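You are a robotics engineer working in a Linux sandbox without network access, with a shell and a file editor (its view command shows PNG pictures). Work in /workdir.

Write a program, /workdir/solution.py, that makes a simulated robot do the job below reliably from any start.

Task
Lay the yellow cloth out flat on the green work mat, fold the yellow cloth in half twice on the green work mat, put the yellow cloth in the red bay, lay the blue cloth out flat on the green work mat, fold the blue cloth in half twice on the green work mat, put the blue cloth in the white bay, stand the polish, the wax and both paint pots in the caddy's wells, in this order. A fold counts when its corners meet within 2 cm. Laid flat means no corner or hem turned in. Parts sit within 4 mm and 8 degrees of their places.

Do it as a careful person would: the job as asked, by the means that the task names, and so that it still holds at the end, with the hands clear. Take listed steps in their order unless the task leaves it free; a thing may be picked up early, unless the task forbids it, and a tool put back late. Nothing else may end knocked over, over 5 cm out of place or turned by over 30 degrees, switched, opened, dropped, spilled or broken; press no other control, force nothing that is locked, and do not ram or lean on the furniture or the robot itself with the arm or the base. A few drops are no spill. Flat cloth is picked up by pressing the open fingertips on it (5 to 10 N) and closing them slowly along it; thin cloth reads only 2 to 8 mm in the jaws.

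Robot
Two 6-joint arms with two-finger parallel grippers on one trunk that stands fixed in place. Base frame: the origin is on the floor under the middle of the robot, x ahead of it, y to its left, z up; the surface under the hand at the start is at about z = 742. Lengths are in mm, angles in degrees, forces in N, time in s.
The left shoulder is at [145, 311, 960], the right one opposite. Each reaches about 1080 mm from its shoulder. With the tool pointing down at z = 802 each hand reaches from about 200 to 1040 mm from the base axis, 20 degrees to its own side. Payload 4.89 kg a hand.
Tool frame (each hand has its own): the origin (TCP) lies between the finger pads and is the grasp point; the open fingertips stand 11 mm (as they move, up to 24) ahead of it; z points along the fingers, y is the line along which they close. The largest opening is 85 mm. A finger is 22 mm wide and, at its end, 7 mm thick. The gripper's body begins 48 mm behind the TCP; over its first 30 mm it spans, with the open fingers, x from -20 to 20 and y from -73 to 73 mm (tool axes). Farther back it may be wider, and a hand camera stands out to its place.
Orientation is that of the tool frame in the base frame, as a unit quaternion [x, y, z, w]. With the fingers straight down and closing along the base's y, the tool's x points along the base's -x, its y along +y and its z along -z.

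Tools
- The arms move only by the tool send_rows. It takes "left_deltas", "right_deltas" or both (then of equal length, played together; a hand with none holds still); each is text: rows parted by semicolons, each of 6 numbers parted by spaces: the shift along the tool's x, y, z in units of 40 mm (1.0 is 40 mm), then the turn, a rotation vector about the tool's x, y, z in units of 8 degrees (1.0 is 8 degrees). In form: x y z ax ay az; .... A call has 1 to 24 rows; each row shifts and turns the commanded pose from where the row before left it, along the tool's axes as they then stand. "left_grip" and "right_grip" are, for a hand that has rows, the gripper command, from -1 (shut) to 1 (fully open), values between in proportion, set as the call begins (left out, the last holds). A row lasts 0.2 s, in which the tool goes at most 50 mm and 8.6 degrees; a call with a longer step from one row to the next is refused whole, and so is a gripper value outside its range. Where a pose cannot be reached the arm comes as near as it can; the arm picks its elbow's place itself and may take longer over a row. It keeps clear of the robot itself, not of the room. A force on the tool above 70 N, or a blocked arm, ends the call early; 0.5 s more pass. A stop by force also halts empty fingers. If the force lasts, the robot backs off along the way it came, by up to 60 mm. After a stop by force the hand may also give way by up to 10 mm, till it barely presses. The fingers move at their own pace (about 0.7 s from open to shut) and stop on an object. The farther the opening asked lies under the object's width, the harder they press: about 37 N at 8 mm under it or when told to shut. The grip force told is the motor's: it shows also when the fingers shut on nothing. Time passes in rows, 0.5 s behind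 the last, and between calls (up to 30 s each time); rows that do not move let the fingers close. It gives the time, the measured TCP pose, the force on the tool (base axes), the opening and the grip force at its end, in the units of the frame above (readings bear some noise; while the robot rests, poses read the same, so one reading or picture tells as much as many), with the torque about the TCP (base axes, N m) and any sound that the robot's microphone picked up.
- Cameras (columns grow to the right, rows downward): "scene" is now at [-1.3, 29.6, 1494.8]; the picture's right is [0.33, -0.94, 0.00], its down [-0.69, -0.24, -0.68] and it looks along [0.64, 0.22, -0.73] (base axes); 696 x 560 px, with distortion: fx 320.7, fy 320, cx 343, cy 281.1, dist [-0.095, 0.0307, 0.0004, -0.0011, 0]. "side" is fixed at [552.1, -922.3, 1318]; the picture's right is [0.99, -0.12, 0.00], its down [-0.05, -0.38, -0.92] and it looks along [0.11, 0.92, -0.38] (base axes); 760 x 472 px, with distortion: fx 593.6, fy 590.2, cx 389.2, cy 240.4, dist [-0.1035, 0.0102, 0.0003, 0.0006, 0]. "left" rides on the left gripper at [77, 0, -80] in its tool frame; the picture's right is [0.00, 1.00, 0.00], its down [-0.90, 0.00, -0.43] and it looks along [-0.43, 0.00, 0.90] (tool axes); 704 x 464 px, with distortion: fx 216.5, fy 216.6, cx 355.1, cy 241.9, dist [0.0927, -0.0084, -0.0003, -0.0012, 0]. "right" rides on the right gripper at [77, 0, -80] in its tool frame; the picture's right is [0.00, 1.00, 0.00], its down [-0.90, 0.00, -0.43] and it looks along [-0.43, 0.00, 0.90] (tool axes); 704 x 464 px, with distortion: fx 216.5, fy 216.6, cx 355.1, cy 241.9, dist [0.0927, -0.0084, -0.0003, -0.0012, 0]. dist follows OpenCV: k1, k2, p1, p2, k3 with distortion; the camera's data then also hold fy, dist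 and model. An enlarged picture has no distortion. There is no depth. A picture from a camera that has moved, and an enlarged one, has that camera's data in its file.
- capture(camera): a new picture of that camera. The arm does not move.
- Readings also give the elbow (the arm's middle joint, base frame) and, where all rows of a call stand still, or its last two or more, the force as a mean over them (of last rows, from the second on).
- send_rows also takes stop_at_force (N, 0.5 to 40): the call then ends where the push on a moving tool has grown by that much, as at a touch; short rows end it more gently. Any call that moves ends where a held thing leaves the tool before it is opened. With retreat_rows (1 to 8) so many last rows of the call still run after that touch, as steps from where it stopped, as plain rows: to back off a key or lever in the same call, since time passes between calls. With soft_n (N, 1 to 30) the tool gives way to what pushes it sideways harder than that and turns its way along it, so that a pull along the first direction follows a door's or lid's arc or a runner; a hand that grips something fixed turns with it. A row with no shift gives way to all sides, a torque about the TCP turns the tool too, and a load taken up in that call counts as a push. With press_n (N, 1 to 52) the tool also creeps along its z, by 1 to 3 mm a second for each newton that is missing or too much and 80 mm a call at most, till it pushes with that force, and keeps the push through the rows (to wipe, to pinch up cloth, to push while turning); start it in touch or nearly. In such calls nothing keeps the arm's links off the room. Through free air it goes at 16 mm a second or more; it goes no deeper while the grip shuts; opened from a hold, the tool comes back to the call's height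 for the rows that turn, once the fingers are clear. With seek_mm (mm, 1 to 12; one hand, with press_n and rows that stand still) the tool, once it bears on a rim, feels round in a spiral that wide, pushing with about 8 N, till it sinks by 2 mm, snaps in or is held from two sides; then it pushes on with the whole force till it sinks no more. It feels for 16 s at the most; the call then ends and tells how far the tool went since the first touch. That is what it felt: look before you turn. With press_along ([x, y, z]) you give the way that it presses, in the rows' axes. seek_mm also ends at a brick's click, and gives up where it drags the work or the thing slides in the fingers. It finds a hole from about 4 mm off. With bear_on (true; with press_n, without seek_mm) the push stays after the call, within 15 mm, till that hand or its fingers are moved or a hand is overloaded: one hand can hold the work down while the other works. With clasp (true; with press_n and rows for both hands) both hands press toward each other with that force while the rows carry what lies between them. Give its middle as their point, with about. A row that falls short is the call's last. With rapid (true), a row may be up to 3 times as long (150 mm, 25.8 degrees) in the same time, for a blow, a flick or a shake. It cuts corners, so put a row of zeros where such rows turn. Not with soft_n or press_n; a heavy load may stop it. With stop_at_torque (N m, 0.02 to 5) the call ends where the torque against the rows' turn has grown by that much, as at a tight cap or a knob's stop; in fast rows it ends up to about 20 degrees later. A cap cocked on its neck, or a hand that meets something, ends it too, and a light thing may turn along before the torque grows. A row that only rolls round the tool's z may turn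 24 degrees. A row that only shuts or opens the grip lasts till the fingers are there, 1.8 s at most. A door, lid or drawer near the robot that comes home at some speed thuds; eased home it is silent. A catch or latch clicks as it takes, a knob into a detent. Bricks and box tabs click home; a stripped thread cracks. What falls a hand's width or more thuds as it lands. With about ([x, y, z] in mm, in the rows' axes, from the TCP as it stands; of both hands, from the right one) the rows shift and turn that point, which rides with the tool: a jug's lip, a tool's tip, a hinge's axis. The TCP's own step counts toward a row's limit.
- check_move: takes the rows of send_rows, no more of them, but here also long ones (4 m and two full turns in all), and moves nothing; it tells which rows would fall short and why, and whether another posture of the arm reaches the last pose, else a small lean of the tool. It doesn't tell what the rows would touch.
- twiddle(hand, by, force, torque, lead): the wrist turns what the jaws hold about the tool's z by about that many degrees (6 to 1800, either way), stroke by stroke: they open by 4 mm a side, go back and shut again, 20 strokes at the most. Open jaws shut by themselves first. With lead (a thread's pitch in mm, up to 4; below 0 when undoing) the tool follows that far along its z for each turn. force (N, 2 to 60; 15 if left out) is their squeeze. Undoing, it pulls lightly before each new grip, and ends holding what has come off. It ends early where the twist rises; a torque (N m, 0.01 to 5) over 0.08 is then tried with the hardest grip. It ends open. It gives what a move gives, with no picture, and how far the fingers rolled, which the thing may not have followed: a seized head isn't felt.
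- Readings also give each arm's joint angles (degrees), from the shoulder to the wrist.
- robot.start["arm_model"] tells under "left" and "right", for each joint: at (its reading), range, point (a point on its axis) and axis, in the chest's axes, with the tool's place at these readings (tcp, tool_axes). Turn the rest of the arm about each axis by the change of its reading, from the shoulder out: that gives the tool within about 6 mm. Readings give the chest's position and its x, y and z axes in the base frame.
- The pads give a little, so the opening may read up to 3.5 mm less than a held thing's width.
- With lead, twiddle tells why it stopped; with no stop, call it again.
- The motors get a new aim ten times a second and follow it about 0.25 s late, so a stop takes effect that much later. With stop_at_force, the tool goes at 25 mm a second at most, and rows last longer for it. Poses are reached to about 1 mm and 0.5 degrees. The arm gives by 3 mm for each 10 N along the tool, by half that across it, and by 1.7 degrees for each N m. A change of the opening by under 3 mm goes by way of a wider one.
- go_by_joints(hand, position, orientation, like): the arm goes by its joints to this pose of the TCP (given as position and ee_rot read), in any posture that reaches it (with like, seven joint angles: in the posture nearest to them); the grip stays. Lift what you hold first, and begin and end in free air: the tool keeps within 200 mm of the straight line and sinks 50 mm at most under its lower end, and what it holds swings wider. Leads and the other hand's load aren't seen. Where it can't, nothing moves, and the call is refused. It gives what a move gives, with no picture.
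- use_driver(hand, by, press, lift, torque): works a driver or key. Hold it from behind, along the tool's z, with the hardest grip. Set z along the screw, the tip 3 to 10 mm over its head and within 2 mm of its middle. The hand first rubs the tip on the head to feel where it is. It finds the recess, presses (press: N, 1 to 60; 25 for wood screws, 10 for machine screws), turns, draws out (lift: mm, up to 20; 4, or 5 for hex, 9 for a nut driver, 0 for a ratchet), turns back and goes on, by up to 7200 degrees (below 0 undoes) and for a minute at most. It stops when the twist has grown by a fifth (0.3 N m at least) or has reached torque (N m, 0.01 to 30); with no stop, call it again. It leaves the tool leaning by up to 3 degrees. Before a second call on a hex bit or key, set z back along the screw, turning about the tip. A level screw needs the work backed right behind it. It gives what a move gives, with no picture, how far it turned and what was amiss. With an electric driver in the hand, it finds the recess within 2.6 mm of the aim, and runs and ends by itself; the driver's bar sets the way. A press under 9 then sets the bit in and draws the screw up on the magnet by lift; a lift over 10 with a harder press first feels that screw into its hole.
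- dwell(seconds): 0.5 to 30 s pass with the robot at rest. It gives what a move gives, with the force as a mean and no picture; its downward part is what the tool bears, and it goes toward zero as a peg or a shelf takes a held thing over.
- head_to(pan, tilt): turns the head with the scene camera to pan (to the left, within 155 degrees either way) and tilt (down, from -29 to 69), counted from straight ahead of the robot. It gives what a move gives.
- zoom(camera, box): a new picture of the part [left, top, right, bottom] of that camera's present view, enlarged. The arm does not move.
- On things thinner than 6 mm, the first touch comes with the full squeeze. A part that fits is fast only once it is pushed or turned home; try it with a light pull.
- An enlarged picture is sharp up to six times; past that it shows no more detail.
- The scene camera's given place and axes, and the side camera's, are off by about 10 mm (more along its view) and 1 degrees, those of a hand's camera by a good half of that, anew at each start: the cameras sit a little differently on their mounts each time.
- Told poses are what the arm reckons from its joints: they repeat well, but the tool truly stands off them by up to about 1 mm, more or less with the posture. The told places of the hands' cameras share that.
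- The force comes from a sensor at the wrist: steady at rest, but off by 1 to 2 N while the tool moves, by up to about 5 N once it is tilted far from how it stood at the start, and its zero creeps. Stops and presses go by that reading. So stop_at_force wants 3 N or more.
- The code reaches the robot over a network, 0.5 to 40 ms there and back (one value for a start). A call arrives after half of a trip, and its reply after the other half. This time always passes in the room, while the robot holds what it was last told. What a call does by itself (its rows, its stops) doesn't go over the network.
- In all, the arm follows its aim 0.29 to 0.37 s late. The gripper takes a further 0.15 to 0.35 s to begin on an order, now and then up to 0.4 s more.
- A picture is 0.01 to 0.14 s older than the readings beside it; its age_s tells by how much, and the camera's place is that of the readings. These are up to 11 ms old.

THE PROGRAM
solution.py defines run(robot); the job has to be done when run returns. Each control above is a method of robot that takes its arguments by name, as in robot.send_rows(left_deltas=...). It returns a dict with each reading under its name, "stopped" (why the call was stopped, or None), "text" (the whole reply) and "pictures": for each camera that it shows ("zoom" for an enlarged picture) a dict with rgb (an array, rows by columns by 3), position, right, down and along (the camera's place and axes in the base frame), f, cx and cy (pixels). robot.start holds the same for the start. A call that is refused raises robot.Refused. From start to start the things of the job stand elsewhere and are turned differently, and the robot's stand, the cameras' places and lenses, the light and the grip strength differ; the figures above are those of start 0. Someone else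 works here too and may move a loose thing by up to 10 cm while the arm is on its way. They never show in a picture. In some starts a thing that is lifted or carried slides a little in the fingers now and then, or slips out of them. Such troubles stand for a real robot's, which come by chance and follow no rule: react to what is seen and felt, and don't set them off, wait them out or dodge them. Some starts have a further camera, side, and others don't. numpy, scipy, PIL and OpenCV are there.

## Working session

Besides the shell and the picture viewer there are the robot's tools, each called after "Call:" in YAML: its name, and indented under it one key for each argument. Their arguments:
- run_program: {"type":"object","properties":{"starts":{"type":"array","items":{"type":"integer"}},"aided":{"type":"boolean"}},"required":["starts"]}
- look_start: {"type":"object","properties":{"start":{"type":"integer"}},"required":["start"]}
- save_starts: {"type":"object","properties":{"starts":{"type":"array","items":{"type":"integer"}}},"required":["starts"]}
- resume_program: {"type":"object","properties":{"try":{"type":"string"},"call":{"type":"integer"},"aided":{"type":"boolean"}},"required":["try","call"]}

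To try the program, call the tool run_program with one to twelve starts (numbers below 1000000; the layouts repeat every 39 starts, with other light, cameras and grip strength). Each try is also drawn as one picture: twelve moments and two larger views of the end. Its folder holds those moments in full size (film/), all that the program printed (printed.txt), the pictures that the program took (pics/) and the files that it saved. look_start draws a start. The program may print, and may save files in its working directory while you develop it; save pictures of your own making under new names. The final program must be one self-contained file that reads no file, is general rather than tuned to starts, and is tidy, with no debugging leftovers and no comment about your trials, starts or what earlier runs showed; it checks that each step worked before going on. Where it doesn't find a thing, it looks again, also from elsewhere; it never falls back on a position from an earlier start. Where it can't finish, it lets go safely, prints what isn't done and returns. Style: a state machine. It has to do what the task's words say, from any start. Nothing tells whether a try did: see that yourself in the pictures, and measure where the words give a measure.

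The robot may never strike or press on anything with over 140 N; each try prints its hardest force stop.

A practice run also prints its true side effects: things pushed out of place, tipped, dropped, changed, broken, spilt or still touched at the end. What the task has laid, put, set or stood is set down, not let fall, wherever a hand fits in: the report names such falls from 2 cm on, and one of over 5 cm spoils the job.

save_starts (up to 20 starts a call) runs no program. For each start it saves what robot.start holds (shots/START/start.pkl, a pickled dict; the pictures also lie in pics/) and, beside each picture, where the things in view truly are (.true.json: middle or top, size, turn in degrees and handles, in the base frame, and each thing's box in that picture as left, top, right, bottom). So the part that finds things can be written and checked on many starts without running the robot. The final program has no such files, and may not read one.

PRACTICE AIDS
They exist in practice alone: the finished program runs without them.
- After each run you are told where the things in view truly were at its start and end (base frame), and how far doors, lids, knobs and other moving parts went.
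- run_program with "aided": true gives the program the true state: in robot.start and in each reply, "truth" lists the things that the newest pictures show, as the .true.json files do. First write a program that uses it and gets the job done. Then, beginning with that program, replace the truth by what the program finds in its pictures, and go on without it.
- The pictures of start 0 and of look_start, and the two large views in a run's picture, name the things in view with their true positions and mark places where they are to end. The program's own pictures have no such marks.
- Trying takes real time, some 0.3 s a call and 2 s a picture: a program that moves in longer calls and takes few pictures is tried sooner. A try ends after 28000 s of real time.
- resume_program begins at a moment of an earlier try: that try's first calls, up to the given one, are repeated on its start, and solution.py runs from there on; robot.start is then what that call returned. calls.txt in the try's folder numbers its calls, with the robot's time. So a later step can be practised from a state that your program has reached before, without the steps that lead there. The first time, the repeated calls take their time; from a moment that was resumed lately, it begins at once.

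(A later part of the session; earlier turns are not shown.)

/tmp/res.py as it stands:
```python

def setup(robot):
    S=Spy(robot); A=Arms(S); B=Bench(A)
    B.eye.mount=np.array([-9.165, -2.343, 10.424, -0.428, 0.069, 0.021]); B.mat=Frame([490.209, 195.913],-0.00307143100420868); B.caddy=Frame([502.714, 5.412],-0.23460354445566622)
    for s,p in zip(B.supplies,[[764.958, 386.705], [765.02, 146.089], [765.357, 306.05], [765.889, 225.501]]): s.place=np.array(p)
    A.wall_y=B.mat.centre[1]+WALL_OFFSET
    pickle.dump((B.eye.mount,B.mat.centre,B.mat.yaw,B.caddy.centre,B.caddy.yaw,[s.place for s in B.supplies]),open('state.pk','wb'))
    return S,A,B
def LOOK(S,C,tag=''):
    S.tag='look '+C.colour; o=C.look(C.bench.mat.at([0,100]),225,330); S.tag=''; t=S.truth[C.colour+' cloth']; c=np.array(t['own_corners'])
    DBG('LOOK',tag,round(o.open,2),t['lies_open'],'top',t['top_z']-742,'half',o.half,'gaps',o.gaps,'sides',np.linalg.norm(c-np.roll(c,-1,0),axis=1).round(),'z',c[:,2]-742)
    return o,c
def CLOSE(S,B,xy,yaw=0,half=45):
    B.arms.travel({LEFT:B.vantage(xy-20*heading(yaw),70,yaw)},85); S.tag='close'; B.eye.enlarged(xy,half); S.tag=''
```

```bash
cd /workdir; cat src/e_bench.py; cat dev/lib3.py dev/lib4.py dev/e39.py; cat dev/res.py dev/mk.sh dev/log.sh dev/story.py
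```

```text
# ---------------------------------------------------------------- the bench and its supplies

class Supply:
    def __init__(self, kind, well_y):
        self.kind, self.well_y = kind, well_y
        self.place = None
        self.stowed = False


class Bench:
    """Knows where the mat, the caddy and the supplies are, and handles the supplies."""

    def __init__(self, arms):
        self.arms = arms
        self.eye = Eye(arms)
        self.mat = self.caddy = None
        self.supplies = [Supply(kind, y) for kind, y in WELLS]

    def vantage(self, xy, height, yaw=0.0):
        p = self.arms.leaned(LEFT, pose(xy, height, yaw))
        if p is None:
            raise Setback("no place to look from")
        return p

    def aside(self):
        """Where the right hand waits, out of the left one's way and sight."""
        return pose([430, self.mat.centre[1] - 420], 200, 50)

    def room_at(self, place):
        """Whether fingers can work there: on the table, clear of the caddy's walls and of the supplies."""
        offsets = self.caddy.offsets(place)
        in_bay = min(np.abs(offsets - bay).max() for bay in BAYS.values()) < BAY_HALF - 35
        return (self.mat.offsets(place)[0] > 15 - MAT_HALF[0]
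                and (in_bay or (np.abs(offsets) - CADDY_HALF).max() > 35)
                and all(norm(s.place - place) > s.kind.radius + 55 for s in self.loose()))

    def free_depth(self):
        """How far behind its middle the mat is free of supplies."""
        return min((self.mat.offsets(s.place)[0] - s.kind.radius for s in self.loose()), default=260.0)

    def overviews(self):
        views = []
        for offset, height, yaw in (((30, 120), 320, 0), ((20, 90), 320, 75), ((120, 140), 220, 0),
                                    ((20, 40), 320, -75), ((0, -130), 200, -90)):
            self.arms.travel({LEFT: self.vantage(self.mat.at(offset), height, yaw), RIGHT: RIGHT_REST}, 85)
            views.append(self.eye.whole())
        return views

    def survey(self):
        """Finds the mat, calibrates the camera on it, and finds the caddy and the supplies."""
        robot = self.arms.robot
        self.mat = find_mat(View(robot.capture(camera="scene")["pictures"]["scene"]))
        for pan in (15, 40, -15):
            if self.mat is None:
                self.arms.travel({RIGHT: RIGHT_REST})
                robot.head_to(pan=pan, tilt=50)
                self.mat = find_mat(View(robot.capture(camera="scene")["pictures"]["scene"]))
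        if self.mat is None:
            raise Setback("the mat is not to be seen")
        pictures = [view.picture for view in self.overviews()]
        self.eye.mount, self.mat, agreement = calibrate(pictures, self.mat)
        if agreement < 0.7:
            raise Setback("the pictures of the mat disagree")
        self.arms.wall_y = self.mat.centre[1] + WALL_OFFSET
        views = [View(picture, self.eye.mount) for picture in pictures]
        self.locate_caddy(views[::-1], Frame(self.mat.at(CADDY_OFFSET), self.mat.yaw))
        self.locate_supplies(views)

    def locate_caddy(self, views, near):
        for view in views:
            caddy = find_caddy(view, near)
            if caddy is not None:
                self.caddy = caddy
                return
        raise Setback("the caddy is not to be seen")

    def check_caddy(self):
        """Finds the caddy anew, in case it has been moved."""
        def views():
            for offset, height in (((50, 50), 130), ((-20, 90), 220), ((60, 120), 280)):
                self.arms.travel({LEFT: self.vantage(self.caddy.at(offset), height), RIGHT: self.aside()}, 85)
                yield self.eye.whole()

        self.locate_caddy(views(), self.caddy)

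    def loose(self):
        """The supplies that are known to stand outside the caddy."""
        return [s for s in self.supplies if not s.stowed and s.place is not None]

    def locate_supplies(self, views):
        taken = [(self.caddy.at([0, y]), 35) for _, y in WELLS]
        for supply in self.supplies:
            if not supply.stowed:
                supply.place = find_supply(views, supply.kind, self.mat.at([90, 150]), (310, 300), 1.5, taken)
                if supply.place is not None:
                    taken.append((supply.place, supply.kind.radius))

    def level(self, xy):
        """The height of the surface there: the caddy's floor, the mat or the table."""
        if (np.abs(self.caddy.offsets(xy)) < CADDY_HALF).all():
            return CADDY_FLOOR
        return 0.0 if (np.abs(self.mat.offsets(xy)) < MAT_HALF).all() else -2.0

    def sight(self, kind, near, yaw, half=25):
        """Looks closely for such a thing standing near a place."""
        foot = self.level(near)
        top = foot + kind.height
        self.arms.travel({LEFT: self.vantage(near, top + 80, yaw)}, 85)
        view = self.eye.enlarged(near, half + kind.lid + 12, top)
        lifted = kind._replace(height=top, band_height=kind.band_height + foot)
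        return find_supply([view], lifted, near, half, 0.7)

    def grips(self, supply, goal=None):
        """The pose to take a supply with most room for the fingers, and the same at the goal."""
        others = [s for s in self.loose() if s is not supply]
        choices = []
        for yaw in range(-120, 91, 15):
            ends = [pose(xy, self.level(xy) + supply.kind.grip + lift, yaw)
                    for lift in (0, 55) for xy in (supply.place, supply.place if goal is None else goal)]
            ends = self.arms.pitched(LEFT, ends, 24)
            if ends is None:
                continue
            jaws = supply.place + np.outer([-1, 1], heading(yaw + 90)) * (supply.kind.radius + 28)
            gaps = [gap_to_segment(s.place, *jaws) - s.kind.radius for s in others]
            gaps.extend((np.abs(self.caddy.offsets(jaws)) - CADDY_HALF).max(axis=1))
            choices.append((min(gaps + [35]) - 0.6 * abs(ends[0][4]) - 0.02 * abs(yaw), ends[:2]))
        return max(choices, key=lambda choice: choice[0])[1] if choices else None

    def take(self, supply, goal=None):
        """Grips a supply where a last look finds it; returns the poses that grips() gives."""
        kind = supply.kind
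        ends = self.grips(supply, goal)
        if ends is None:
            raise Setback(f"the {kind.name} is out of reach")
        supply.place = self.sight(kind, supply.place, ends[0][3])
        if supply.place is None:
            raise Setback(f"the {kind.name} is no longer where it was")
        grip = np.r_[supply.place, ends[0][2:]]
        self.arms.move(LEFT, raised(grip, kind.height - kind.grip + 10), opening=2 * kind.radius + 22)
        if self.arms.feel(LEFT, grip, 5, 5):
            raise Setback(f"the fingers met something beside the {kind.name}")
        self.arms.stay([LEFT], 2, opening=2 * kind.radius - 10)
        if not self.holds(kind):
            raise Setback(f"the fingers missed the {kind.name}")
        return grip, ends[1]

    def holds(self, kind):
        return abs(self.arms.width(LEFT) + 1 - 2 * kind.radius) < 4

    def carry_height(self, supply, start, goal):
        """How high a supply's foot must be to pass over what stands along a straight way."""
        tops = [s.kind.height for s in self.loose() if s is not supply
                and gap_to_segment(s.place, start, goal) < s.kind.radius + supply.kind.radius + 24]
        way = np.linspace(start, goal, 30)
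        if (np.abs(self.caddy.offsets(way)) < CADDY_HALF + supply.kind.radius + 15).all(axis=1).any():
            tops.append(CADDY_TOP + 14)
        return max(tops, default=0) + 8

    def let_go(self, kind):
        self.arms.stay([LEFT], 2, opening=2 * kind.radius + 14)
        self.arms.move(LEFT, raised(self.arms.pose(LEFT), kind.height - kind.grip + 12), step=20)

    def in_the_way(self):
        return [s for s in self.loose() if self.mat.offsets(s.place)[0] - s.kind.radius < WORK_FAR]

    def set_down(self, supply, offsets):
        """Stands a supply at the first of these places on the mat that is free and in reach."""
        spot = next((p for p in self.mat.at(offsets)
                     if all(norm(s.place - p) > 72 for s in self.loose() if s is not supply)
                     and self.arms.pitched(LEFT, [pose(p, 80)], 16) and self.grips(supply, p)), None)
        if spot is None:
            raise Setback(f"no room for the {supply.kind.name}")
        grip, goal = self.take(supply, spot)
        lift = self.carry_height(supply, supply.place, spot)
        supply.place = None
        self.arms.follow([{LEFT: raised(grip, lift), "step": 20}, {LEFT: raised(goal, lift)},
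                          {LEFT: raised(goal, 5), "step": 20}], step=30)
        self.arms.feel(LEFT, raised(goal, -1), 2, 4)
        at = self.arms.pose(LEFT)
        self.let_go(supply.kind)
        supply.place = self.sight(supply.kind, spot, goal[3])
        if supply.place is None:
            raise Setback(f"the {supply.kind.name} does not stand where it was put")
        aside = turned(supply.place - at[:2], -goal[3])
        DBG('  e', aside, goal[3:5])
        if norm(aside) < 4:
            self.eye.mount[0] -= 0.4 * aside[1]

    def park(self, supply):
        """Stands a supply behind the part of the mat that the cloths need."""
        def cost(offset):
            spot = self.mat.at(offset)
            return 2 * self.carry_height(supply, supply.place, spot) + 0.1 * norm(spot - supply.place) - offset[0]

        self.set_down(supply, sorted(itertools.product((275, 255, 240, 225), range(-130, 191, 80)), key=cost))

    def stow(self, supply):
        """Stands a supply in its well."""
        arms, kind, yaw = self.arms, supply.kind, self.caddy.yaw + 90
        gate = self.caddy.at([75, CADDY_HALF[1] + 70])
        upright = self.grips(supply)
        if upright is None or upright[0][4]:
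            self.set_down(supply, self.mat.offsets(gate) + [[0, 0], [0, 80], [-80, 0], [-80, 80]])
        well = self.caddy.at([0, supply.well_y])
        arms.travel({LEFT: self.vantage(well, CADDY_TOP + 80, yaw)}, 85)
        well = find_well(self.eye.enlarged(well, 45, CADDY_TOP), kind, well, 12)
        if well is None:
            raise Setback(f"the well for the {kind.name} is not to be seen")
        self.caddy.centre += well - self.caddy.at([0, supply.well_y])
        grip = self.take(supply)[0]
        ahead = (grip - arms.pose(LEFT))[:2] @ heading(grip[3])
        low = kind.grip + self.carry_height(supply, grip[:2], gate)
        high = max(low, kind.grip + CADDY_TOP + 20)
        supply.place = None
        arms.follow([{LEFT: pose(grip, low, grip[3]), "step": 20}, {LEFT: pose(gate, low, grip[3])},
                     {LEFT: pose(gate, low, yaw)}, {LEFT: pose(gate, high, yaw)},
                     {LEFT: pose(self.caddy.at([75, supply.well_y]), high, yaw)},
                     {LEFT: pose(well, high, yaw)}], step=35)
        self.insert(kind, pose(well - ahead * heading(yaw), kind.grip + CADDY_FLOOR, yaw))
        self.let_go(kind)
        seen = self.sight(kind, well, yaw, 6)
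        DBG('  seen', None if seen is None else seen - well)
        if seen is None or norm(seen - well) > 4:
            raise Setback(f"the {kind.name} does not stand in its well")
        supply.stowed = True

    def insert(self, kind, seated):
        """Lowers the held supply into a well, trying places round about while it meets the rim."""
        tries = [(1.8 * (i + j % 2 / 2), 1.5 * j) for i in range(-4, 5) for j in range(-1, 2)]
        for offset in sorted(tries, key=lambda o: np.hypot(o[0], 1.5 * o[1])):
            goal = shifted(seated, turned(offset, seated[3]))
            self.arms.move(LEFT, raised(goal, CADDY_TOP + 3), step=10)
            self.arms.feel(LEFT, goal, 2.5, 5)
            DBG('  ins', self.arms.pose(LEFT) - seated, self.arms.force(LEFT))
            if self.arms.pose(LEFT)[2] < seated[2] + 9:
                return
            self.arms.move(LEFT, raised(self.arms.pose(LEFT), 4), step=10, rest=0)
        raise Setback(f"the {kind.name} does not go into its well")
def CS(S,ideal,tag,col='yellow'):
    c=OC(S,col); D=np.linalg.norm(c[:,:2]-ideal,axis=1); i=D.argmin(); DBG('   ',tag,'d',round(D[i],1),'z',c[i,2],(c[i,:2]-ideal).round())
def PEEK(S,A,k,inward,tag):
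    yaw=wrap(bearing(inward)+90+20,180)-20
    A.move(LEFT,raised(A.aims[LEFT],25),pose(k+15*inward-35*heading(yaw),35,yaw),step=20); TIPS(S,tag,LEFT,(275,215,435,335)); CS(S,k,tag)
def ALL(S,C,tag):
    o=C.look(C.bench.mat.at([-20,90]),225,330); c=OC(S,C.colour); D=np.linalg.norm(c[:,None,:2]-o.corners,axis=-1); j=D.argmin(1)
    DBG(tag,f'{o.open:.2f}',' | '.join(f"k{j[i]} g{o.gaps[j[i]]:.0f} d{D[i,j[i]]:.0f} z{c[i,2]:.0f}" for i in range(4))); return o
def ALL2(S,C,tag):
    o=C.find(); c=OC(S,C.colour); D=np.linalg.norm(c[:,None,:2]-o.corners,axis=-1); j=D.argmin(1)
    DBG(tag,f'{o.open:.2f}',S.truth[C.colour+' cloth']['lies_open'],'top',S.truth[C.colour+' cloth']['top_z']-742,o.sides.round(),C.bench.mat.offsets(o.frame.centre).round(),' | '.join(f"k{j[i]} g{o.gaps[j[i]]:.0f} d{D[i,j[i]]:.0f} z{c[i,2]:.0f}" for i in range(4))); return o
def AROUND(S,B,at,tag,yaws=(-90,0,90)):
    A=B.arms
    for y,d,h,p in [(0,-60,45,0)]+[(y,55,25,33) for y in yaws]:
        q=pose(at-d*heading(y),h,y,p)
        if A.reaches(LEFT,q):
            A.travel({LEFT:q,RIGHT:B.aside()},85); S.tag='t '+tag
            v=B.eye.whole(); u=v.pixels(at_height(at,5)); r=40*216/norm(v.place-at_height(at,5))
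            S.zoom(camera=LEFT,box=[int(x) for x in (u[0]-r,u[1]-.7*r,u[0]+r,u[1]+.7*r)]); S.tag=''
def EAR(S,C,tag,near):
    A=C.arms
    o=C.look(near,190,280); c=OC(S,C.colour); D=np.linalg.norm(c[:,None,:2]-o.corners,axis=-1); j=D.argmin(0)
    i=int(D.min(0).argmax()); k=o.corners[i]; inward=unit(o.frame.centre-k)
    DBG(tag,f'{o.open:.2f}',S.truth[C.colour+' cloth']['lies_open'],o.gaps.round(),'worst',i,'own',j[i],turned(c[j[i],:2]-k,45-bearing(inward)).round(),c[j[i],2],pairs(c))
    A.travel({LEFT:C.bench.vantage(k+20*inward+[45,0],50)},85); S.tag='t '+tag; C.bench.eye.enlarged(k+20*inward,36); S.tag=''
    return o,i,k,inward
def cure(C,kind,o,i,k,inward):
    A=C.arms; gap=o.gaps[i]; hand,helper=HANDS if i>1 else HANDS[::-1]
    Y=lambda a:wrap(bearing(inward)+a+45*OUTWARD[hand],180)-45*OUTWARD[hand]
    if hand==RIGHT: A.travel({LEFT:C.bench.vantage(C.bench.mat.at([-40,260]),200)})
    def hold(at,f):
        p=shifted(abreast(240)[helper],at); p=(A.pitched(helper,[p,raised(p,40)]) or [p])[0]
        A.travel({helper:raised(p,40)},0); C.press({helper:p},f)
    if kind in('press','twist'):
        p=pose(k+(gap+6)*inward,0,Y(90)); A.travel({hand:raised(p,12)},0)
        A.move(hand,raised(p,-12),step=2,stop_at_force=20 if kind=='press' else 3); DBG('    F',A.force(hand),A.pose(hand)[2]); q=A.aims[hand]
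        if kind=='twist': A.move(hand,q+[0,0,0,40,0,0],q-[0,0,0,40,0,0],q)
        A.move(hand,raised(q,30),step=10)
    elif kind[:5]=='pinch':
        a=float(kind[5:]); p=pose(k+(gap+8+10*abs(np.sin(np.radians(a))))*inward,0,Y(a))
        try: C.pinch({hand:p}); A.move(hand,raised(p,18),step=6)
        except Setback as e: DBG('   ',e)
        C.let_go([hand])
    elif kind[:6]=='stroke':
        a=float(kind[6:]); d=turned(inward,a); m=k+(gap+8)*inward
        hold(m+(215 if a else 270)*d,6)
        p=pose(m+35*d,0,Y(a+90)); A.travel({hand:raised(p,30)},0); C.press({hand:p},2.5); z=A.pose(hand)[2]+1.2
        A.move(hand,raised(p,z),pose(m-25*d,z,p[3]),step=5); DBG('    F',A.force(hand))
        A.move(hand,pose(m+10*d,z+6,p[3]),pose(m+25*d,30,p[3]),step=6); A.move(helper,raised(A.aims[helper],30),step=10)
def tug(C,o,i):
    A=C.arms; G={}
    for h,j in zip(HANDS,sorted((i,(i+2)%4),reverse=True)):
        p=pose(o.corners[j]+(2*o.gaps[j]+22)*unit(o.frame.centre-o.corners[j]),0,-90*OUTWARD[h]); G[h]=(A.pitched(h,[p,raised(p,40)]) or [p])[0]
    A.travel({h:raised(p,40) for h,p in G.items()},0); C.press(G,3); u=unit(G[LEFT][:2]-G[RIGHT][:2]); by=max(362-norm(o.corners[i]-o.corners[(i+2)%4]),0)/2
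    E={h:shifted(A.aims[h],OUTWARD[h]*by*u) for h in HANDS}; A.follow([E|{'step':6},{h:raised(p,30) for h,p in E.items()}],step=12)
def cure2(C,kind,o,i,k,inward):
    A=C.arms; S=SPY[0]; gap=o.gaps[i]; hand,helper=HANDS if i>1 else HANDS[::-1]
    if kind not in('hook','hinge','wipe'): return cure(C,kind,o,i,k,inward)
    def K(tag):
        TIPS(S,tag,hand,(285,225,425,325)); c=OC(S); c=c[np.linalg.norm(c[:,:2]-k,axis=1).argmin()]
        DBG('  ',tag,'tip',turned(c[:2]-k,-bearing(inward)).round(),c[2],'f',((A.pose(hand)[:2]-k)@inward).round(),A.pose(hand)[2].round(1),A.force(hand).round(1)); return c
    yaw=wrap(bearing(inward)+90+60*OUTWARD[hand],180)-60*OUTWARD[hand]
    P=lambda d,h:pose(k+d*inward,h,yaw)
    p=shifted(abreast(240)[helper]*[0,0,1,1,1,1],k+230*inward); p=(A.pitched(helper,[p,raised(p,40)]) or [p])[0]
    A.travel({helper:raised(p,40),hand:P(30,40)},0); C.press({helper:p},6)
    if kind=='hook':
        C.press({hand:P(2*gap+14,0)},2.5); z=A.pose(hand)[2]+.7
        A.move(hand,P(2*gap+14,z),P(gap-4,z),step=3); K('hooked')
        A.move(hand,P(gap-4,10),step=2); K('lifted')
        A.move(hand,P(gap-4,25),P(gap+25,35),step=3); K('back')
    if kind=='hinge':
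        T=lambda d,h:tilted(P(d,h),28*inward)
        A.move(hand,T(gap+8,12),step=10); A.feel(hand,T(gap+8,-2),1.5,3); z=A.aims[hand][2]; K('on')
        for d in (-20,0,-20,0): A.move(hand,T(gap+8+d,z),step=5); d and K('pull')
        A.move(hand,T(gap+8,25),step=5)
    A.follow([{h:raised(A.aims[h],30) for h in HANDS}],step=10)
def run(robot):
    S,A,B=setup(robot); C=Cloth(B,'yellow'); e=EAR(S,C,'start',np.array(S.truth['yellow cloth']['centre'][:2]))
    for kind in ('hook','hinge','pinch0','pinch45','pinch90','hook'):
        try: cure2(C,kind,*e)
        except Setback as x: DBG('SET',x)
        e=EAR(S,C,kind,e[0].frame.centre)
        if e[0].open<.98: tug(C,*e[:2]); e=EAR(S,C,' tug',e[0].frame.centre)
        if pairs(OC(S))[4:].min()>347: break
import sys,pickle,numpy as np
st=pickle.load(open(f'/workdir/runs/{sys.argv[1]}/state.pk','rb'))
L=lambda v:None if v is None else np.round(v,3).tolist()
open('/tmp/res.py','w').write(f'''
def setup(robot):
    S=Spy(robot); A=Arms(S); B=Bench(A)
    B.eye.mount=np.array({L(st[0])}); B.mat=Frame({L(st[1])},{st[2]}); B.caddy=Frame({L(st[3])},{st[4]})
    for s,p in zip(B.supplies,{[L(p) for p in st[5]]}): s.place=np.array(p)
    A.wall_y=B.mat.centre[1]+WALL_OFFSET
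    pickle.dump((B.eye.mount,B.mat.centre,B.mat.yaw,B.caddy.centre,B.caddy.yaw,[s.place for s in B.supplies]),open('state.pk','wb'))
    return S,A,B
def LOOK(S,C,tag=''):
    S.tag='look '+C.colour; o=C.look(C.bench.mat.at([0,100]),225,330); S.tag=''; t=S.truth[C.colour+' cloth']; c=np.array(t['own_corners'])
    DBG('LOOK',tag,round(o.open,2),t['lies_open'],'top',t['top_z']-742,'half',o.half,'gaps',o.gaps,'sides',np.linalg.norm(c-np.roll(c,-1,0),axis=1).round(),'z',c[:,2]-742)
    return o,c
def CLOSE(S,B,xy,yaw=0,half=45):
    B.arms.travel({{LEFT:B.vantage(xy-20*heading(yaw),70,yaw)}},85); S.tag='close'; B.eye.enlarged(xy,half); S.tag=''
''')
#!/bin/bash
cd /workdir; cat src/*.py dev/dbg.py "$@" > solution.py; python3 -m pyflakes solution.py 2>/dev/null | head; python3 -c "import ast;ast.parse(open('/workdir/solution.py').read())"; date
#!/bin/bash
for r in /workdir/runs/$1*; do echo "== $(basename $r)"; sed 's/np.float64(\([^)]*\))/\1/g; s/array(\([^)]*\))/\1/g; s/\. /  /g; s/\.,/,/g; s/\.\]/]/g; s/  */ /g; s/\(\.[0-9][0-9]\)[0-9]*/\1/g' $r/log.txt | grep -E "${2:-.}" | cut -c1-${3:-220}; done
exec(open('/workdir/dev/sol.py').read())
import re
# story.py cols scale run:lo-hi ...
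ims=[];lab=[]; cols,scale=int(sys.argv[1]),float(sys.argv[2]); H=int(os.environ.get('HALF',175))
for a in sys.argv[3:]:
    r,rg=a.split(':'); lo,hi=map(int,rg.split('-'))
    st=pickle.load(open(f'/workdir/runs/{r}/state.pk','rb'))
    P=[(int(l.split()[0]),np.array(re.search(r'-> \[([^\]]*)\]',l)[1].split(),float)) for l in open(f'/workdir/runs/{r}/trace.txt') if "grip': -1" in l]
    L=[(int(f[-13:-9]),f) for f in sorted(glob.glob(f'/workdir/runs/{r}/c*zoom.pkl')) if pickle.load(open(f,'rb'))['tag'].startswith('look')]
    for (c,f),(c2,_) in zip(L,L[1:]+[(9999,0)]):
        if not lo<=c<=hi: continue
        d=load(f); col=d['tag'].split()[1]; t=d['truth'].get(col+' cloth'); v=View(d,st[0])
        rim=cloth_rim(v,col,v.ground(v.size/2),330,Frame(st[3],st[4]))
        if rim is None: continue
        g=grid((rim.max(0)+rim.min(0))/2,H,1/scale); im=v.sample(at_height(g,2))[...,::-1].copy()
        Q=lambda q:(int(round((q[1]-g[0,0,1])*scale)),int(round((q[0]-g[0,0,0])*scale)))
        for i,q in enumerate(t['own_corners'] if t else []):
            q=Q(v.ground(v.pixels(np.array(q,float)),2)); cv2.circle(im,q,2,(255,0,255),-1); cv2.putText(im,str(i),(q[0]+4,q[1]-3),0,.45,(255,0,255),1)
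        for n,p in P:
            if c<n<c2 and p[2]<15: cv2.circle(im,Q(p),int(11*scale),(0,0,255),1)
        ims.append(im); lab.append(f"s{r.split('start')[1]} c{c} {t['lies_open'] if t else ''}")
cv2.imwrite('/tmp/m.png',montage(ims,cols,1,lab)); print(len(ims))
```

```bash
cd /workdir; ls runs | tail -32 | tr '\n' ' '; for r in 065 066 067 068 069 070; do dev/log.sh $r 'worst|k0' 170; done
```

```text
052_start12 052_start17 052_start22 052_start3 052_start31 052_start37 052_start5 052_start7 052_start9 053_start9 054_start3 055_start3 056_start3 057_start3 058_start3 059_start3 060_start3 061_start3 062_start10 063_start10 064_start0 064_start12 064_start17 064_start22 064_start5 064_start9 065_start0 066_start0 067_start0 068_start0 069_start17 070_start17 == 065_start0
[3 272s] start 1.03 0.97 top 11.0 [250 256 259 257] [-21 72] k3 g4 d4 z4 | k2 g18 d35 z5 | k1 g2 d3 z2 | k0 g2 d3 z1
[42 324s] end 0.95 0.9 top 14.0 [246 243 239 257] [-16 73] k3 g2 d2 z3 | k2 g14 d27 z14 | k1 g0 d2 z2 | k0 g3 d3 z1
== 066_start0
[3 272s] start 1.03 0.97 top 11.0 [251 256 259 258] [-21 72] k3 g3 d3 z4 | k2 g19 d36 z5 | k1 g2 d3 z2 | k0 g2 d3 z1
[63 351s] end 0.93 0.87 top 13.0 [239 245 256 251] [ 17 101] k3 g1 d1 z4 | k2 g22 d39 z10 | k1 g0 d5 z1 | k0 g7 d6 z1
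== 067_start0
[3 272s] start 1.03 0.97 top 11.0 [251 256 259 257] [-21 72] k3 g3 d3 z4 | k2 g19 d36 z5 | k1 g2 d3 z2 | k0 g2 d3 z1
[54 338s] end 0.66 0.63 top 32.0 [272 194 124 265] [ 3 66] k3 g2 d2 z3 | k2 g13 d76 z12 | k1 g12 d12 z2 | k0 g9 d7 z1
== 068_start0
[3 273s] start 1.02 0.97 [ 2 3 18 3] worst 2 own 1 [27 24] 5.0 [231 231 254 253 361 322]
[10 285s] press 1.02 0.97 [ 2 2 19 3] worst 2 own 1 [27 24] 4.0 [231 230 254 253 361 321]
[18 302s] twist 1.01 0.97 [ 2 2 20 3] worst 2 own 1 [24 27] 4.0 [228 228 252 253 360 317]
[42 343s] pinch0 0.97 0.92 [2 2 1 4] worst 2 own 1 [14 16] 15.0 [214 224 253 256 353 313]
[53 363s] tug 1.03 0.98 [ 3 1 16 2] worst 2 own 1 [27 21] 7.0 [225 234 255 257 353 332]
[69 395s] pinch45 1.01 0.96 [ 3 2 11 2] worst 2 own 1 [19 25] 14.0 [224 230 254 256 353 327]
[93 435s] pinch-45 1.00 0.95 [ 3 2 12 2] worst 2 own 1 [27 13] 22.0 [221 233 255 256 351 329]
[113 472s] stroke45 1.02 0.97 [3 2 4 2] worst 2 own 1 [27 2] 21.0 [228 237 254 254 353 333]
== 069_start17
[3 335s] start 1.03 0.97 [ 5 4 12 3] worst 2 own 1 [12 21] 8.0 [230 245 249 251 358 330]
== 070_start17
[3 335s] start 1.02 0.97 [ 5 4 12 3] worst 2 own 1 [13 21] 8.0 [230 245 249 251 358 330]
[26 373s] hook 1.04 0.98 [5 4 8 3] worst 2 own 1 [ 8 12] 12.0 [244 253 249 250 358 346]
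[49 409s] hinge 1.03 0.98 [5 4 7 3] worst 2 own 1 [ 9 11] 13.0 [241 251 249 250 358 342]
[73 446s] pinch0 1.00 0.95 [5 4 0 3] worst 2 own 1 [-2 4] 11.0 [233 242 253 249 353 338]
[87 475s] pinch45 1.02 0.97 [5 4 0 3] worst 2 own 1 [0 9] 13.0 [240 242 252 248 355 338]
[101 501s] pinch90 1.02 0.98 [ 5 4 13 3] worst 2 own 1 [14 13] 11.0 [241 242 251 247 357 336]
[124 540s] hook 1.03 0.99 [ 4 4 17 3] worst 2 own 1 [12 12] 1.0 [243 246 251 249 357 341]
```

```bash
cd /workdir; python3 dev/story.py 6 0.85 064_start0:0-140 064_start17:0-180 064_start12:0-130 064_start9:0-200; dev/log.sh 064 'inspect' 120 | head -70
```

```text
29
== 064_start0
[58 88s] Y inspect > trail 0.23 T 0.23 
[73 120s] Y inspect > spread 0.29 T 0.29 
[90 162s] Y inspect > spread 0.34 T 0.34 
[106 205s] Y inspect > spread 0.53 T 0.5 
[126 252s] Y inspect > smooth 0.91 [221 254 229 255] [ 0 2 15 0] u2.5 T 0.86 [214 230 222 250 346 300]
[136 271s] Y inspect > spread 1.02 [250 255 257 257] [ 2 2 18 3] u2.4 T 0.97 [231 231 254 253 361 322]
[153 315s] Y inspect > smooth 0.91 [252 257 222 251] [ 8 18 4 0] u15.0 T 0.88 [231 222 250 222 353 299]
[161 331s] Y inspect > spread 1.02 [252 256 257 254] [ 1 18 3 1] u2.5 T 0.98 [230 229 255 255 362 321]
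[175 368s] Y inspect > smooth 0.92 [253 257 223 249] [ 8 18 4 0] u13.5 T 0.88 [231 222 249 222 354 298]
[185 388s] Y inspect > spread 1.03 [253 255 256 252] [ 2 17 3 0] u2.5 T 0.97 [232 228 255 255 362 321]
[201 428s] Y inspect > smooth 0.93 [249 258 218 248] [ 5 18 4 0] u12.6 T 0.89 [231 220 250 223 351 301]
[211 448s] Y inspect > spread 1.03 [254 258 255 253] [ 2 19 4 0] u2.4 T 0.97 [231 227 254 256 360 322]
[226 487s] Y inspect > smooth 0.91 [250 259 226 250] [ 8 18 3 0] u9.9 T 0.87 [232 218 250 223 351 301]
[238 510s] Y inspect > spread 1.03 [253 258 255 253] [ 2 18 4 0] u2.6 T 0.97 [231 228 255 255 361 322]
[255 551s] Y inspect > smooth 0.91 [252 258 222 250] [10 18 4 0] u13.4 T 0.88 [231 219 250 222 351 299]
[265 571s] Y inspect > spread 1.03 [253 257 256 254] [ 2 18 3 1] u2.6 T 0.97 [232 228 255 255 361 322]
[287 619s] Y inspect > smooth 0.92 [219 258 226 255] [ 8 18 4 0] u2.8 T 0.86 [232 199 243 221 333 299]
[297 639s] Y inspect > spread 1.03 [253 257 255 255] [ 2 18 4 1] u2.4 T 0.98 [232 226 254 254 359 322]
[313 679s] Y inspect > smooth 0.92 [256 259 223 246] [ 8 20 4 0] u15.2 T 0.88 [232 223 247 223 353 300]
[324 700s] Y inspect > spread 1.03 [253 259 255 253] [ 1 18 4 0] u2.5 T 0.97 [232 228 254 255 361 322]
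[340 740s] Y inspect > smooth 0.92 [251 258 223 250] [ 7 18 4 0] u12.5 T 0.87 [232 221 247 222 351 299]
[351 761s] Y inspect > spread 1.03 [254 257 255 254] [ 2 18 3 0] u2.6 T 0.98 [231 228 255 255 361 321]
[366 799s] Y inspect > smooth 0.92 [252 257 225 250] [ 7 18 3 0] u16.3 T 0.89 [232 222 247 224 352 300]
[378 822s] Y inspect > spread 1.03 [254 258 255 254] [ 2 19 3 1] u2.5 T 0.98 [232 229 255 255 361 323]
[395 863s] Y inspect > smooth 0.92 [252 259 222 250] [ 8 18 3 0] u11.3 T 0.88 [232 221 249 221 353 299]
[402 878s] Y inspect > spread 1.03 [253 258 255 252] [ 1 18 3 0] u2.5 T 0.98 [233 228 255 255 361 322]
[414 912s] Y inspect > smooth 0.91 [245 259 223 250] [ 4 18 4 0] u2.9 T 0.88 [232 217 251 221 351 299]
[422 929s] Y inspect > spread 1.03 [252 258 255 252] [ 1 18 3 0] u2.6 T 0.98 [233 227 255 254 361 322]
[436 966s] Y inspect > smooth 0.92 [256 258 223 250] [10 18 4 0] u16.1 T 0.89 [232 222 248 222 351 300]
[446 986s] Y inspect > spread 1.03 [253 257 255 254] [ 2 18 3 0] u2.6 T 0.98 [231 228 254 255 360 322]
[463 1027s] Y inspect > smooth 0.93 [250 257 227 248] [ 6 17 4 0] u13.1 T 0.89 [232 220 249 225 351 302]
[474 1048s] Y inspect > spread 1.03 [252 255 255 254] [ 2 17 3 1] u2.5 T 0.97 [231 227 255 255 360 322]
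[488 1085s] Y inspect > smooth 0.91 [257 258 225 248] [12 18 4 0] u18.0 T 0.88 [232 222 246 223 351 300]
== 064_start12
[59 89s] Y inspect > trail 0.33 T 0.32 
[71 121s] Y inspect > spread 0.61 T 0.57 
[96 176s] Y inspect > spread 0.73 T 0.69 
[113 217s] Y inspect > smooth 0.90 [228 259 221 249] [ 0 3 0 10] u2.3 T 0.85 [212 239 229 249 332 325]
[125 239s] Y inspect > spread 1.02 [252 257 249 253] [ 0 4 3 11] u2.0 T 0.97 [237 240 251 253 353 340]
[143 284s] Y inspect > smooth 0.92 [229 253 225 256] [2 4 6 0] u2.8 T 0.88 [250 230 246 236 340 340]
[151 300s] Y inspect > fold_once 1.03 [258 252 258 256] [5 4 4 1] u1.9 T 0.98 [253 255 252 254 358 359]
[180 366s] Y check_square > inspect 0.27 [133 119 133 134] [ 2 3 2 14] u18.5 T 0.26 [20 3 83 79 20 85]
[182 367s] Y inspect > spread 0.27 T 0.26 
[196 398s] Y inspect > spread 0.26 T 0.25 
[215 427s] Y inspect > spread 0.27 T 0.25 
[230 466s] Y inspect > spread 0.46 T 0.44 
[247 508s] Y inspect > spread 0.47 T 0.44 
[265 551s] Y inspect > spread 0.34 T 0.33 
[283 594s] Y inspect > spread 0.32 T 0.31 
[300 632s] Y inspect > spread 0.45 T 0.41 
[317 670s] Y inspect > spread 0.83 T 0.78 
[344 725s] Y inspect > spread 0.78 T 0.75 
[362 768s] Y inspect > spread 0.69 T 0.64 
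[392 829s] Y inspect > spread 0.81 T 0.77 
[412 874s] Y inspect > spread 0.80 T 0.76 
[431 914s] Y inspect > spread 0.85 [197 262 213 258] [6 0 8 0] u7.2 T 0.82 [194 252 171 250 309 311]
[446 951s] Y inspect > spread 0.81 T 0.78 
[465 994s] Y inspect > spread 0.87 [201 261 215 259] [3 2 6 1] u6.5 T 0.82 [194 253 191 251 324 311]
[481 1033s] Y inspect > spread 0.79 T 0.75 
[497 1072s] Y inspect > spread 0.87 [203 262 215 259] [1 2 6 0] u6.3 T 0.83 [194 253 196 252 329 309]
== 064_start17
[59 88s] Y inspect > trail 0.26 T 0.26 
[73 127s] Y inspect > spread 0.42 T 0.39 
[98 171s] Y inspect > spread 0.43 T 0.4 
[116 211s] Y inspect > spread 0.54 T 0.51 
[136 256s] Y inspect > smooth 0.93 [246 234 240 252] [ 3 5 8 10] u3.7 T 0.88 [219 237 241 242 341 323]
[148 279s] Y inspect > spread 0.96 [252 223 252 244] [2 4 0 3] u2.9 T 0.91 [224 247 243 249 352 328]
[163 313s] Y inspect > smooth 0.92 [221 251 221 245] [2 4 9 0] u4.7 T 0.87 [232 220 236 226 339 307]
[174 334s] Y inspect > spread 1.03 [252 254 255 256] [ 6 4 12 3] u3.0 T 0.97 [230 245 249 251 358 330]
```

View /tmp/m.png

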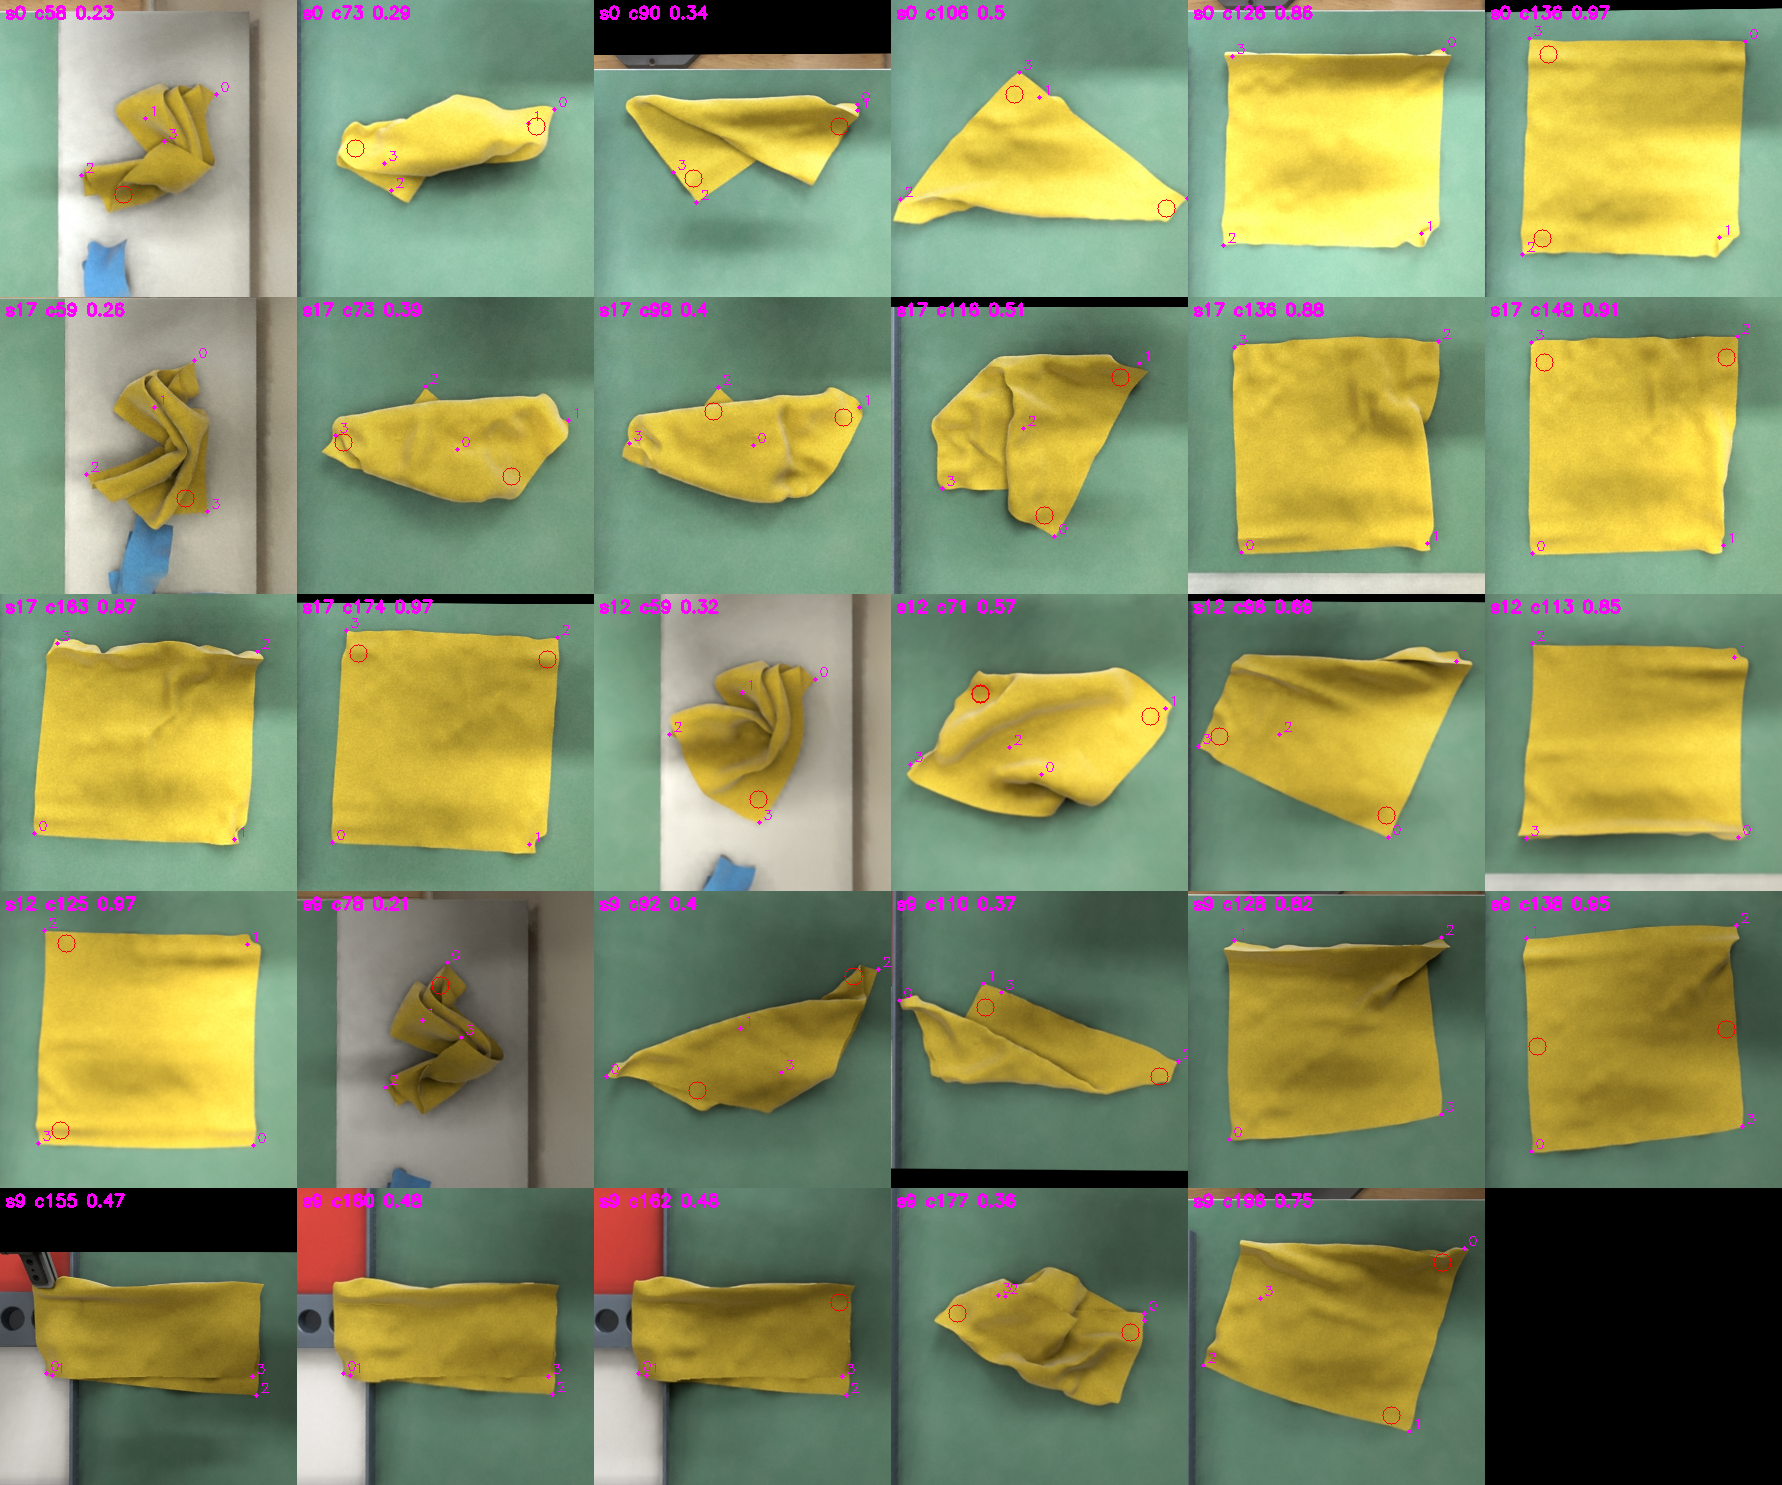

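```bash
cd /workdir; dev/log.sh 064_start22 '' 330 | sed -n '1,200p' | grep -v 'shut\|pull\|drawn' | sed -n 6,26p; head -c 900 dev/e35.py; echo; head -c 1200 dev/e36.py
```

```text
[58 88s] Y inspect > trail 0.21 T 0.21 
[70 116s] Y inspect > spread 0.30 T 0.29 
[88 159s] Y inspect > spread 0.69 T 0.66 
[105 197s] Y inspect > spread 0.73 T 0.7 
[107 203s] TEXT ['left hand out of reach, approached as far as the arm can: row 3 (row 3: the arm would meet the other arm; short by 8.0 mm and 0.0 degrees)', 'right hand out of reach, approached as far as the arm can: row 3 (row 3: the arm would meet the other arm; short by 8.0 mm and 0.0 degrees)']
[107 203s] SHORT left [ 724.9 375.1 11 -156.5 0 0 ] [-0.3 1.2 10.5 0.5 -0 -0.2]
[107 203s] SHORT right [529.1 336.2 11 16.2 0 0 ] [-0.5 -1.1 8.5 0.1 -0 -0.2]
[126 240s] TEXT ['left hand out of reach, approached as far as the arm can: row 1 (row 1: the arm would meet the other arm; short by 18.0 mm and 0.0 degrees)', 'right hand out of reach, approached as far as the arm can: row 1 (row 1: the arm would meet the other arm; short by 10.0 mm and 0.0 degrees)']
[126 240s] SHORT left [749.9 373.6 280 -90 1.9 0 ] [ -24.3 0.7 -278.4 -66.7 -2.2 0.2]
[126 240s] SHORT right [750 177.9 280 90 9.4 -10.2] [-220.8 158.5 -271 -73.7 -9.3 10.2]
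[126 240s] SETBACK spread an arm fell short of its aim ([ 726, 374, 2, -157, -0, 0], 2.4) ([529, 336, 9, 16, 0, -0], 2.1)
[130 247s] TEXT ['right hand out of reach, approached as far as the arm can: row 1 (row 1: the arm would meet the other arm; short by 4.0 mm and 0.0 degrees)']
[130 247s] SHORT right [529.2 336.4 64 16.3 0.1 -0 ] [ -0.2 -0.1 -48.9 -0 0 0 ]
[130 247s] SETBACK recover an arm fell short of its aim ([ 725, 375, 54, -157, 0, 0], 24.5) ([529, 336, 15, 16, 0, -0], 24.1)
[135 255s] TEXT ['right hand out of reach, approached as far as the arm can: row 1 (row 1: the arm would meet the other arm; short by 42.0 mm and 0.0 degrees)']
[135 255s] SHORT left [630 275.7 330 0 0 0 ] [ 95.1 99.5 -218.5 -156.7 0.2 0.2]
[135 255s] SHORT right [ 430 -224.3 200 50 0 0 ] [ 99.3 560.2 -127.1 -33.7 0.1 -0 ]
[135 255s] SETBACK inspect an arm fell short of its aim ([ 725, 375, 112, -157, 0, 0], 85.0) ([529, 336, 73, 16, 0, -0], 84.7)
[136 256s] TEXT ['right hand out of reach, approached as far as the arm can: row 1 (row 1: the arm would meet the other arm; short by 39.0 mm and 0.0 degrees)']
[136 256s] SHORT left [630 275.7 330 0 0 0 ] [ 94.8 99.7 -214.7 -156.7 0.2 0.2]
[136 256s] SHORT right [ 430 -224.3 200 50 0 0 ] [ 99 560.3 -123.8 -33.7 0.1 -0 ]
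def run(robot):
    S,A,B=setup(robot); C=Cloth(B,'yellow'); C.centre=B.mat.at([-20,90]); o=ALL2(S,C,'start')
    i=o.gaps.argmax(); k=o.corners[i]; gap=o.gaps[i]; inward=unit(o.frame.centre-k)
    hand,helper=HANDS if i>1 else HANDS[::-1]
    def K(tag):
        TIPS(S,tag,hand,(255,195,455,345)); c=OC(S); c=c[np.linalg.norm(c[:,:2]-k,axis=1).argmin()]
        DBG('  ',tag,'tip',turned(c[:2]-k,-bearing(inward)).round(),c[2],'f',((A.pose(hand)[:2]-k)@inward).round(),A.pose(hand)[2].round(1),A.force(hand).round(1))
    yaw=wrap(bearing(inward)+90*OUTWARD[hand],180)-90*OUTWARD[hand]
    for y in (yaw+90 if abs(yaw+90)<abs(yaw-90) else yaw-90,yaw):
        A.travel({hand:pose(k+20*inward-45*heading(y),12,y,25)},85); K('see')
    hold=A.leaned(helper,shifted(abreast(0)[helper],k+290*inward)); hold[4:]=0
    P=lambda d,h:pose(k+d*inward,h,yaw)
    A.travel({hand:P(gap+4,40),helper:raised(hold
def run(robot):
    S,A,B=setup(robot); C=Cloth(B,'yellow'); C.centre=B.mat.at([-20,90]); o=ALL2(S,C,'start')
    i=o.gaps.argmax(); k=o.corners[i]; gap=o.gaps[i]; inward=unit(o.frame.centre-k)
    hand,helper=HANDS if i>1 else HANDS[::-1]
    def K(tag):
        TIPS(S,tag,hand,(285,225,425,325)); c=OC(S); c=c[np.linalg.norm(c[:,:2]-k,axis=1).argmin()]
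        DBG('  ',tag,'tip',turned(c[:2]-k,-bearing(inward)).round(),c[2],'f',((A.pose(hand)[:2]-k)@inward).round(),A.pose(hand)[2].round(1),A.force(hand).round(1))
    AROUND(S,B,k+22*inward,'before')
    yaw=wrap(bearing(inward)+90+60*OUTWARD[hand],180)-60*OUTWARD[hand]
    hold=A.leaned(helper,shifted(abreast(0)[helper],k+290*inward)); hold[4:]=0
    P=lambda d,h:pose(k+d*inward,h,yaw)
    A.travel({hand:P(2*gap+22,40),helper:raised(hold,40)},0)
    C.press({helper:hold},4); C.press({hand:P(2*gap+22,0)},2.5); z=A.pose(hand)[2]+0.9; 
    for d in (2*gap+22,2*gap+7,2*gap,2*gap-7,2*gap-14,2*gap-21,5,-5,-15):
        A.move(hand,P(d,z),step=3); K(f'{d:.0f}')
    A.follow([{h:raised(A.aims[h],30) for h in HANDS}],step=10); K('up')
    AROUND(S,B,k+22*inward,'after')
    ALL2(S,C,'end')
```

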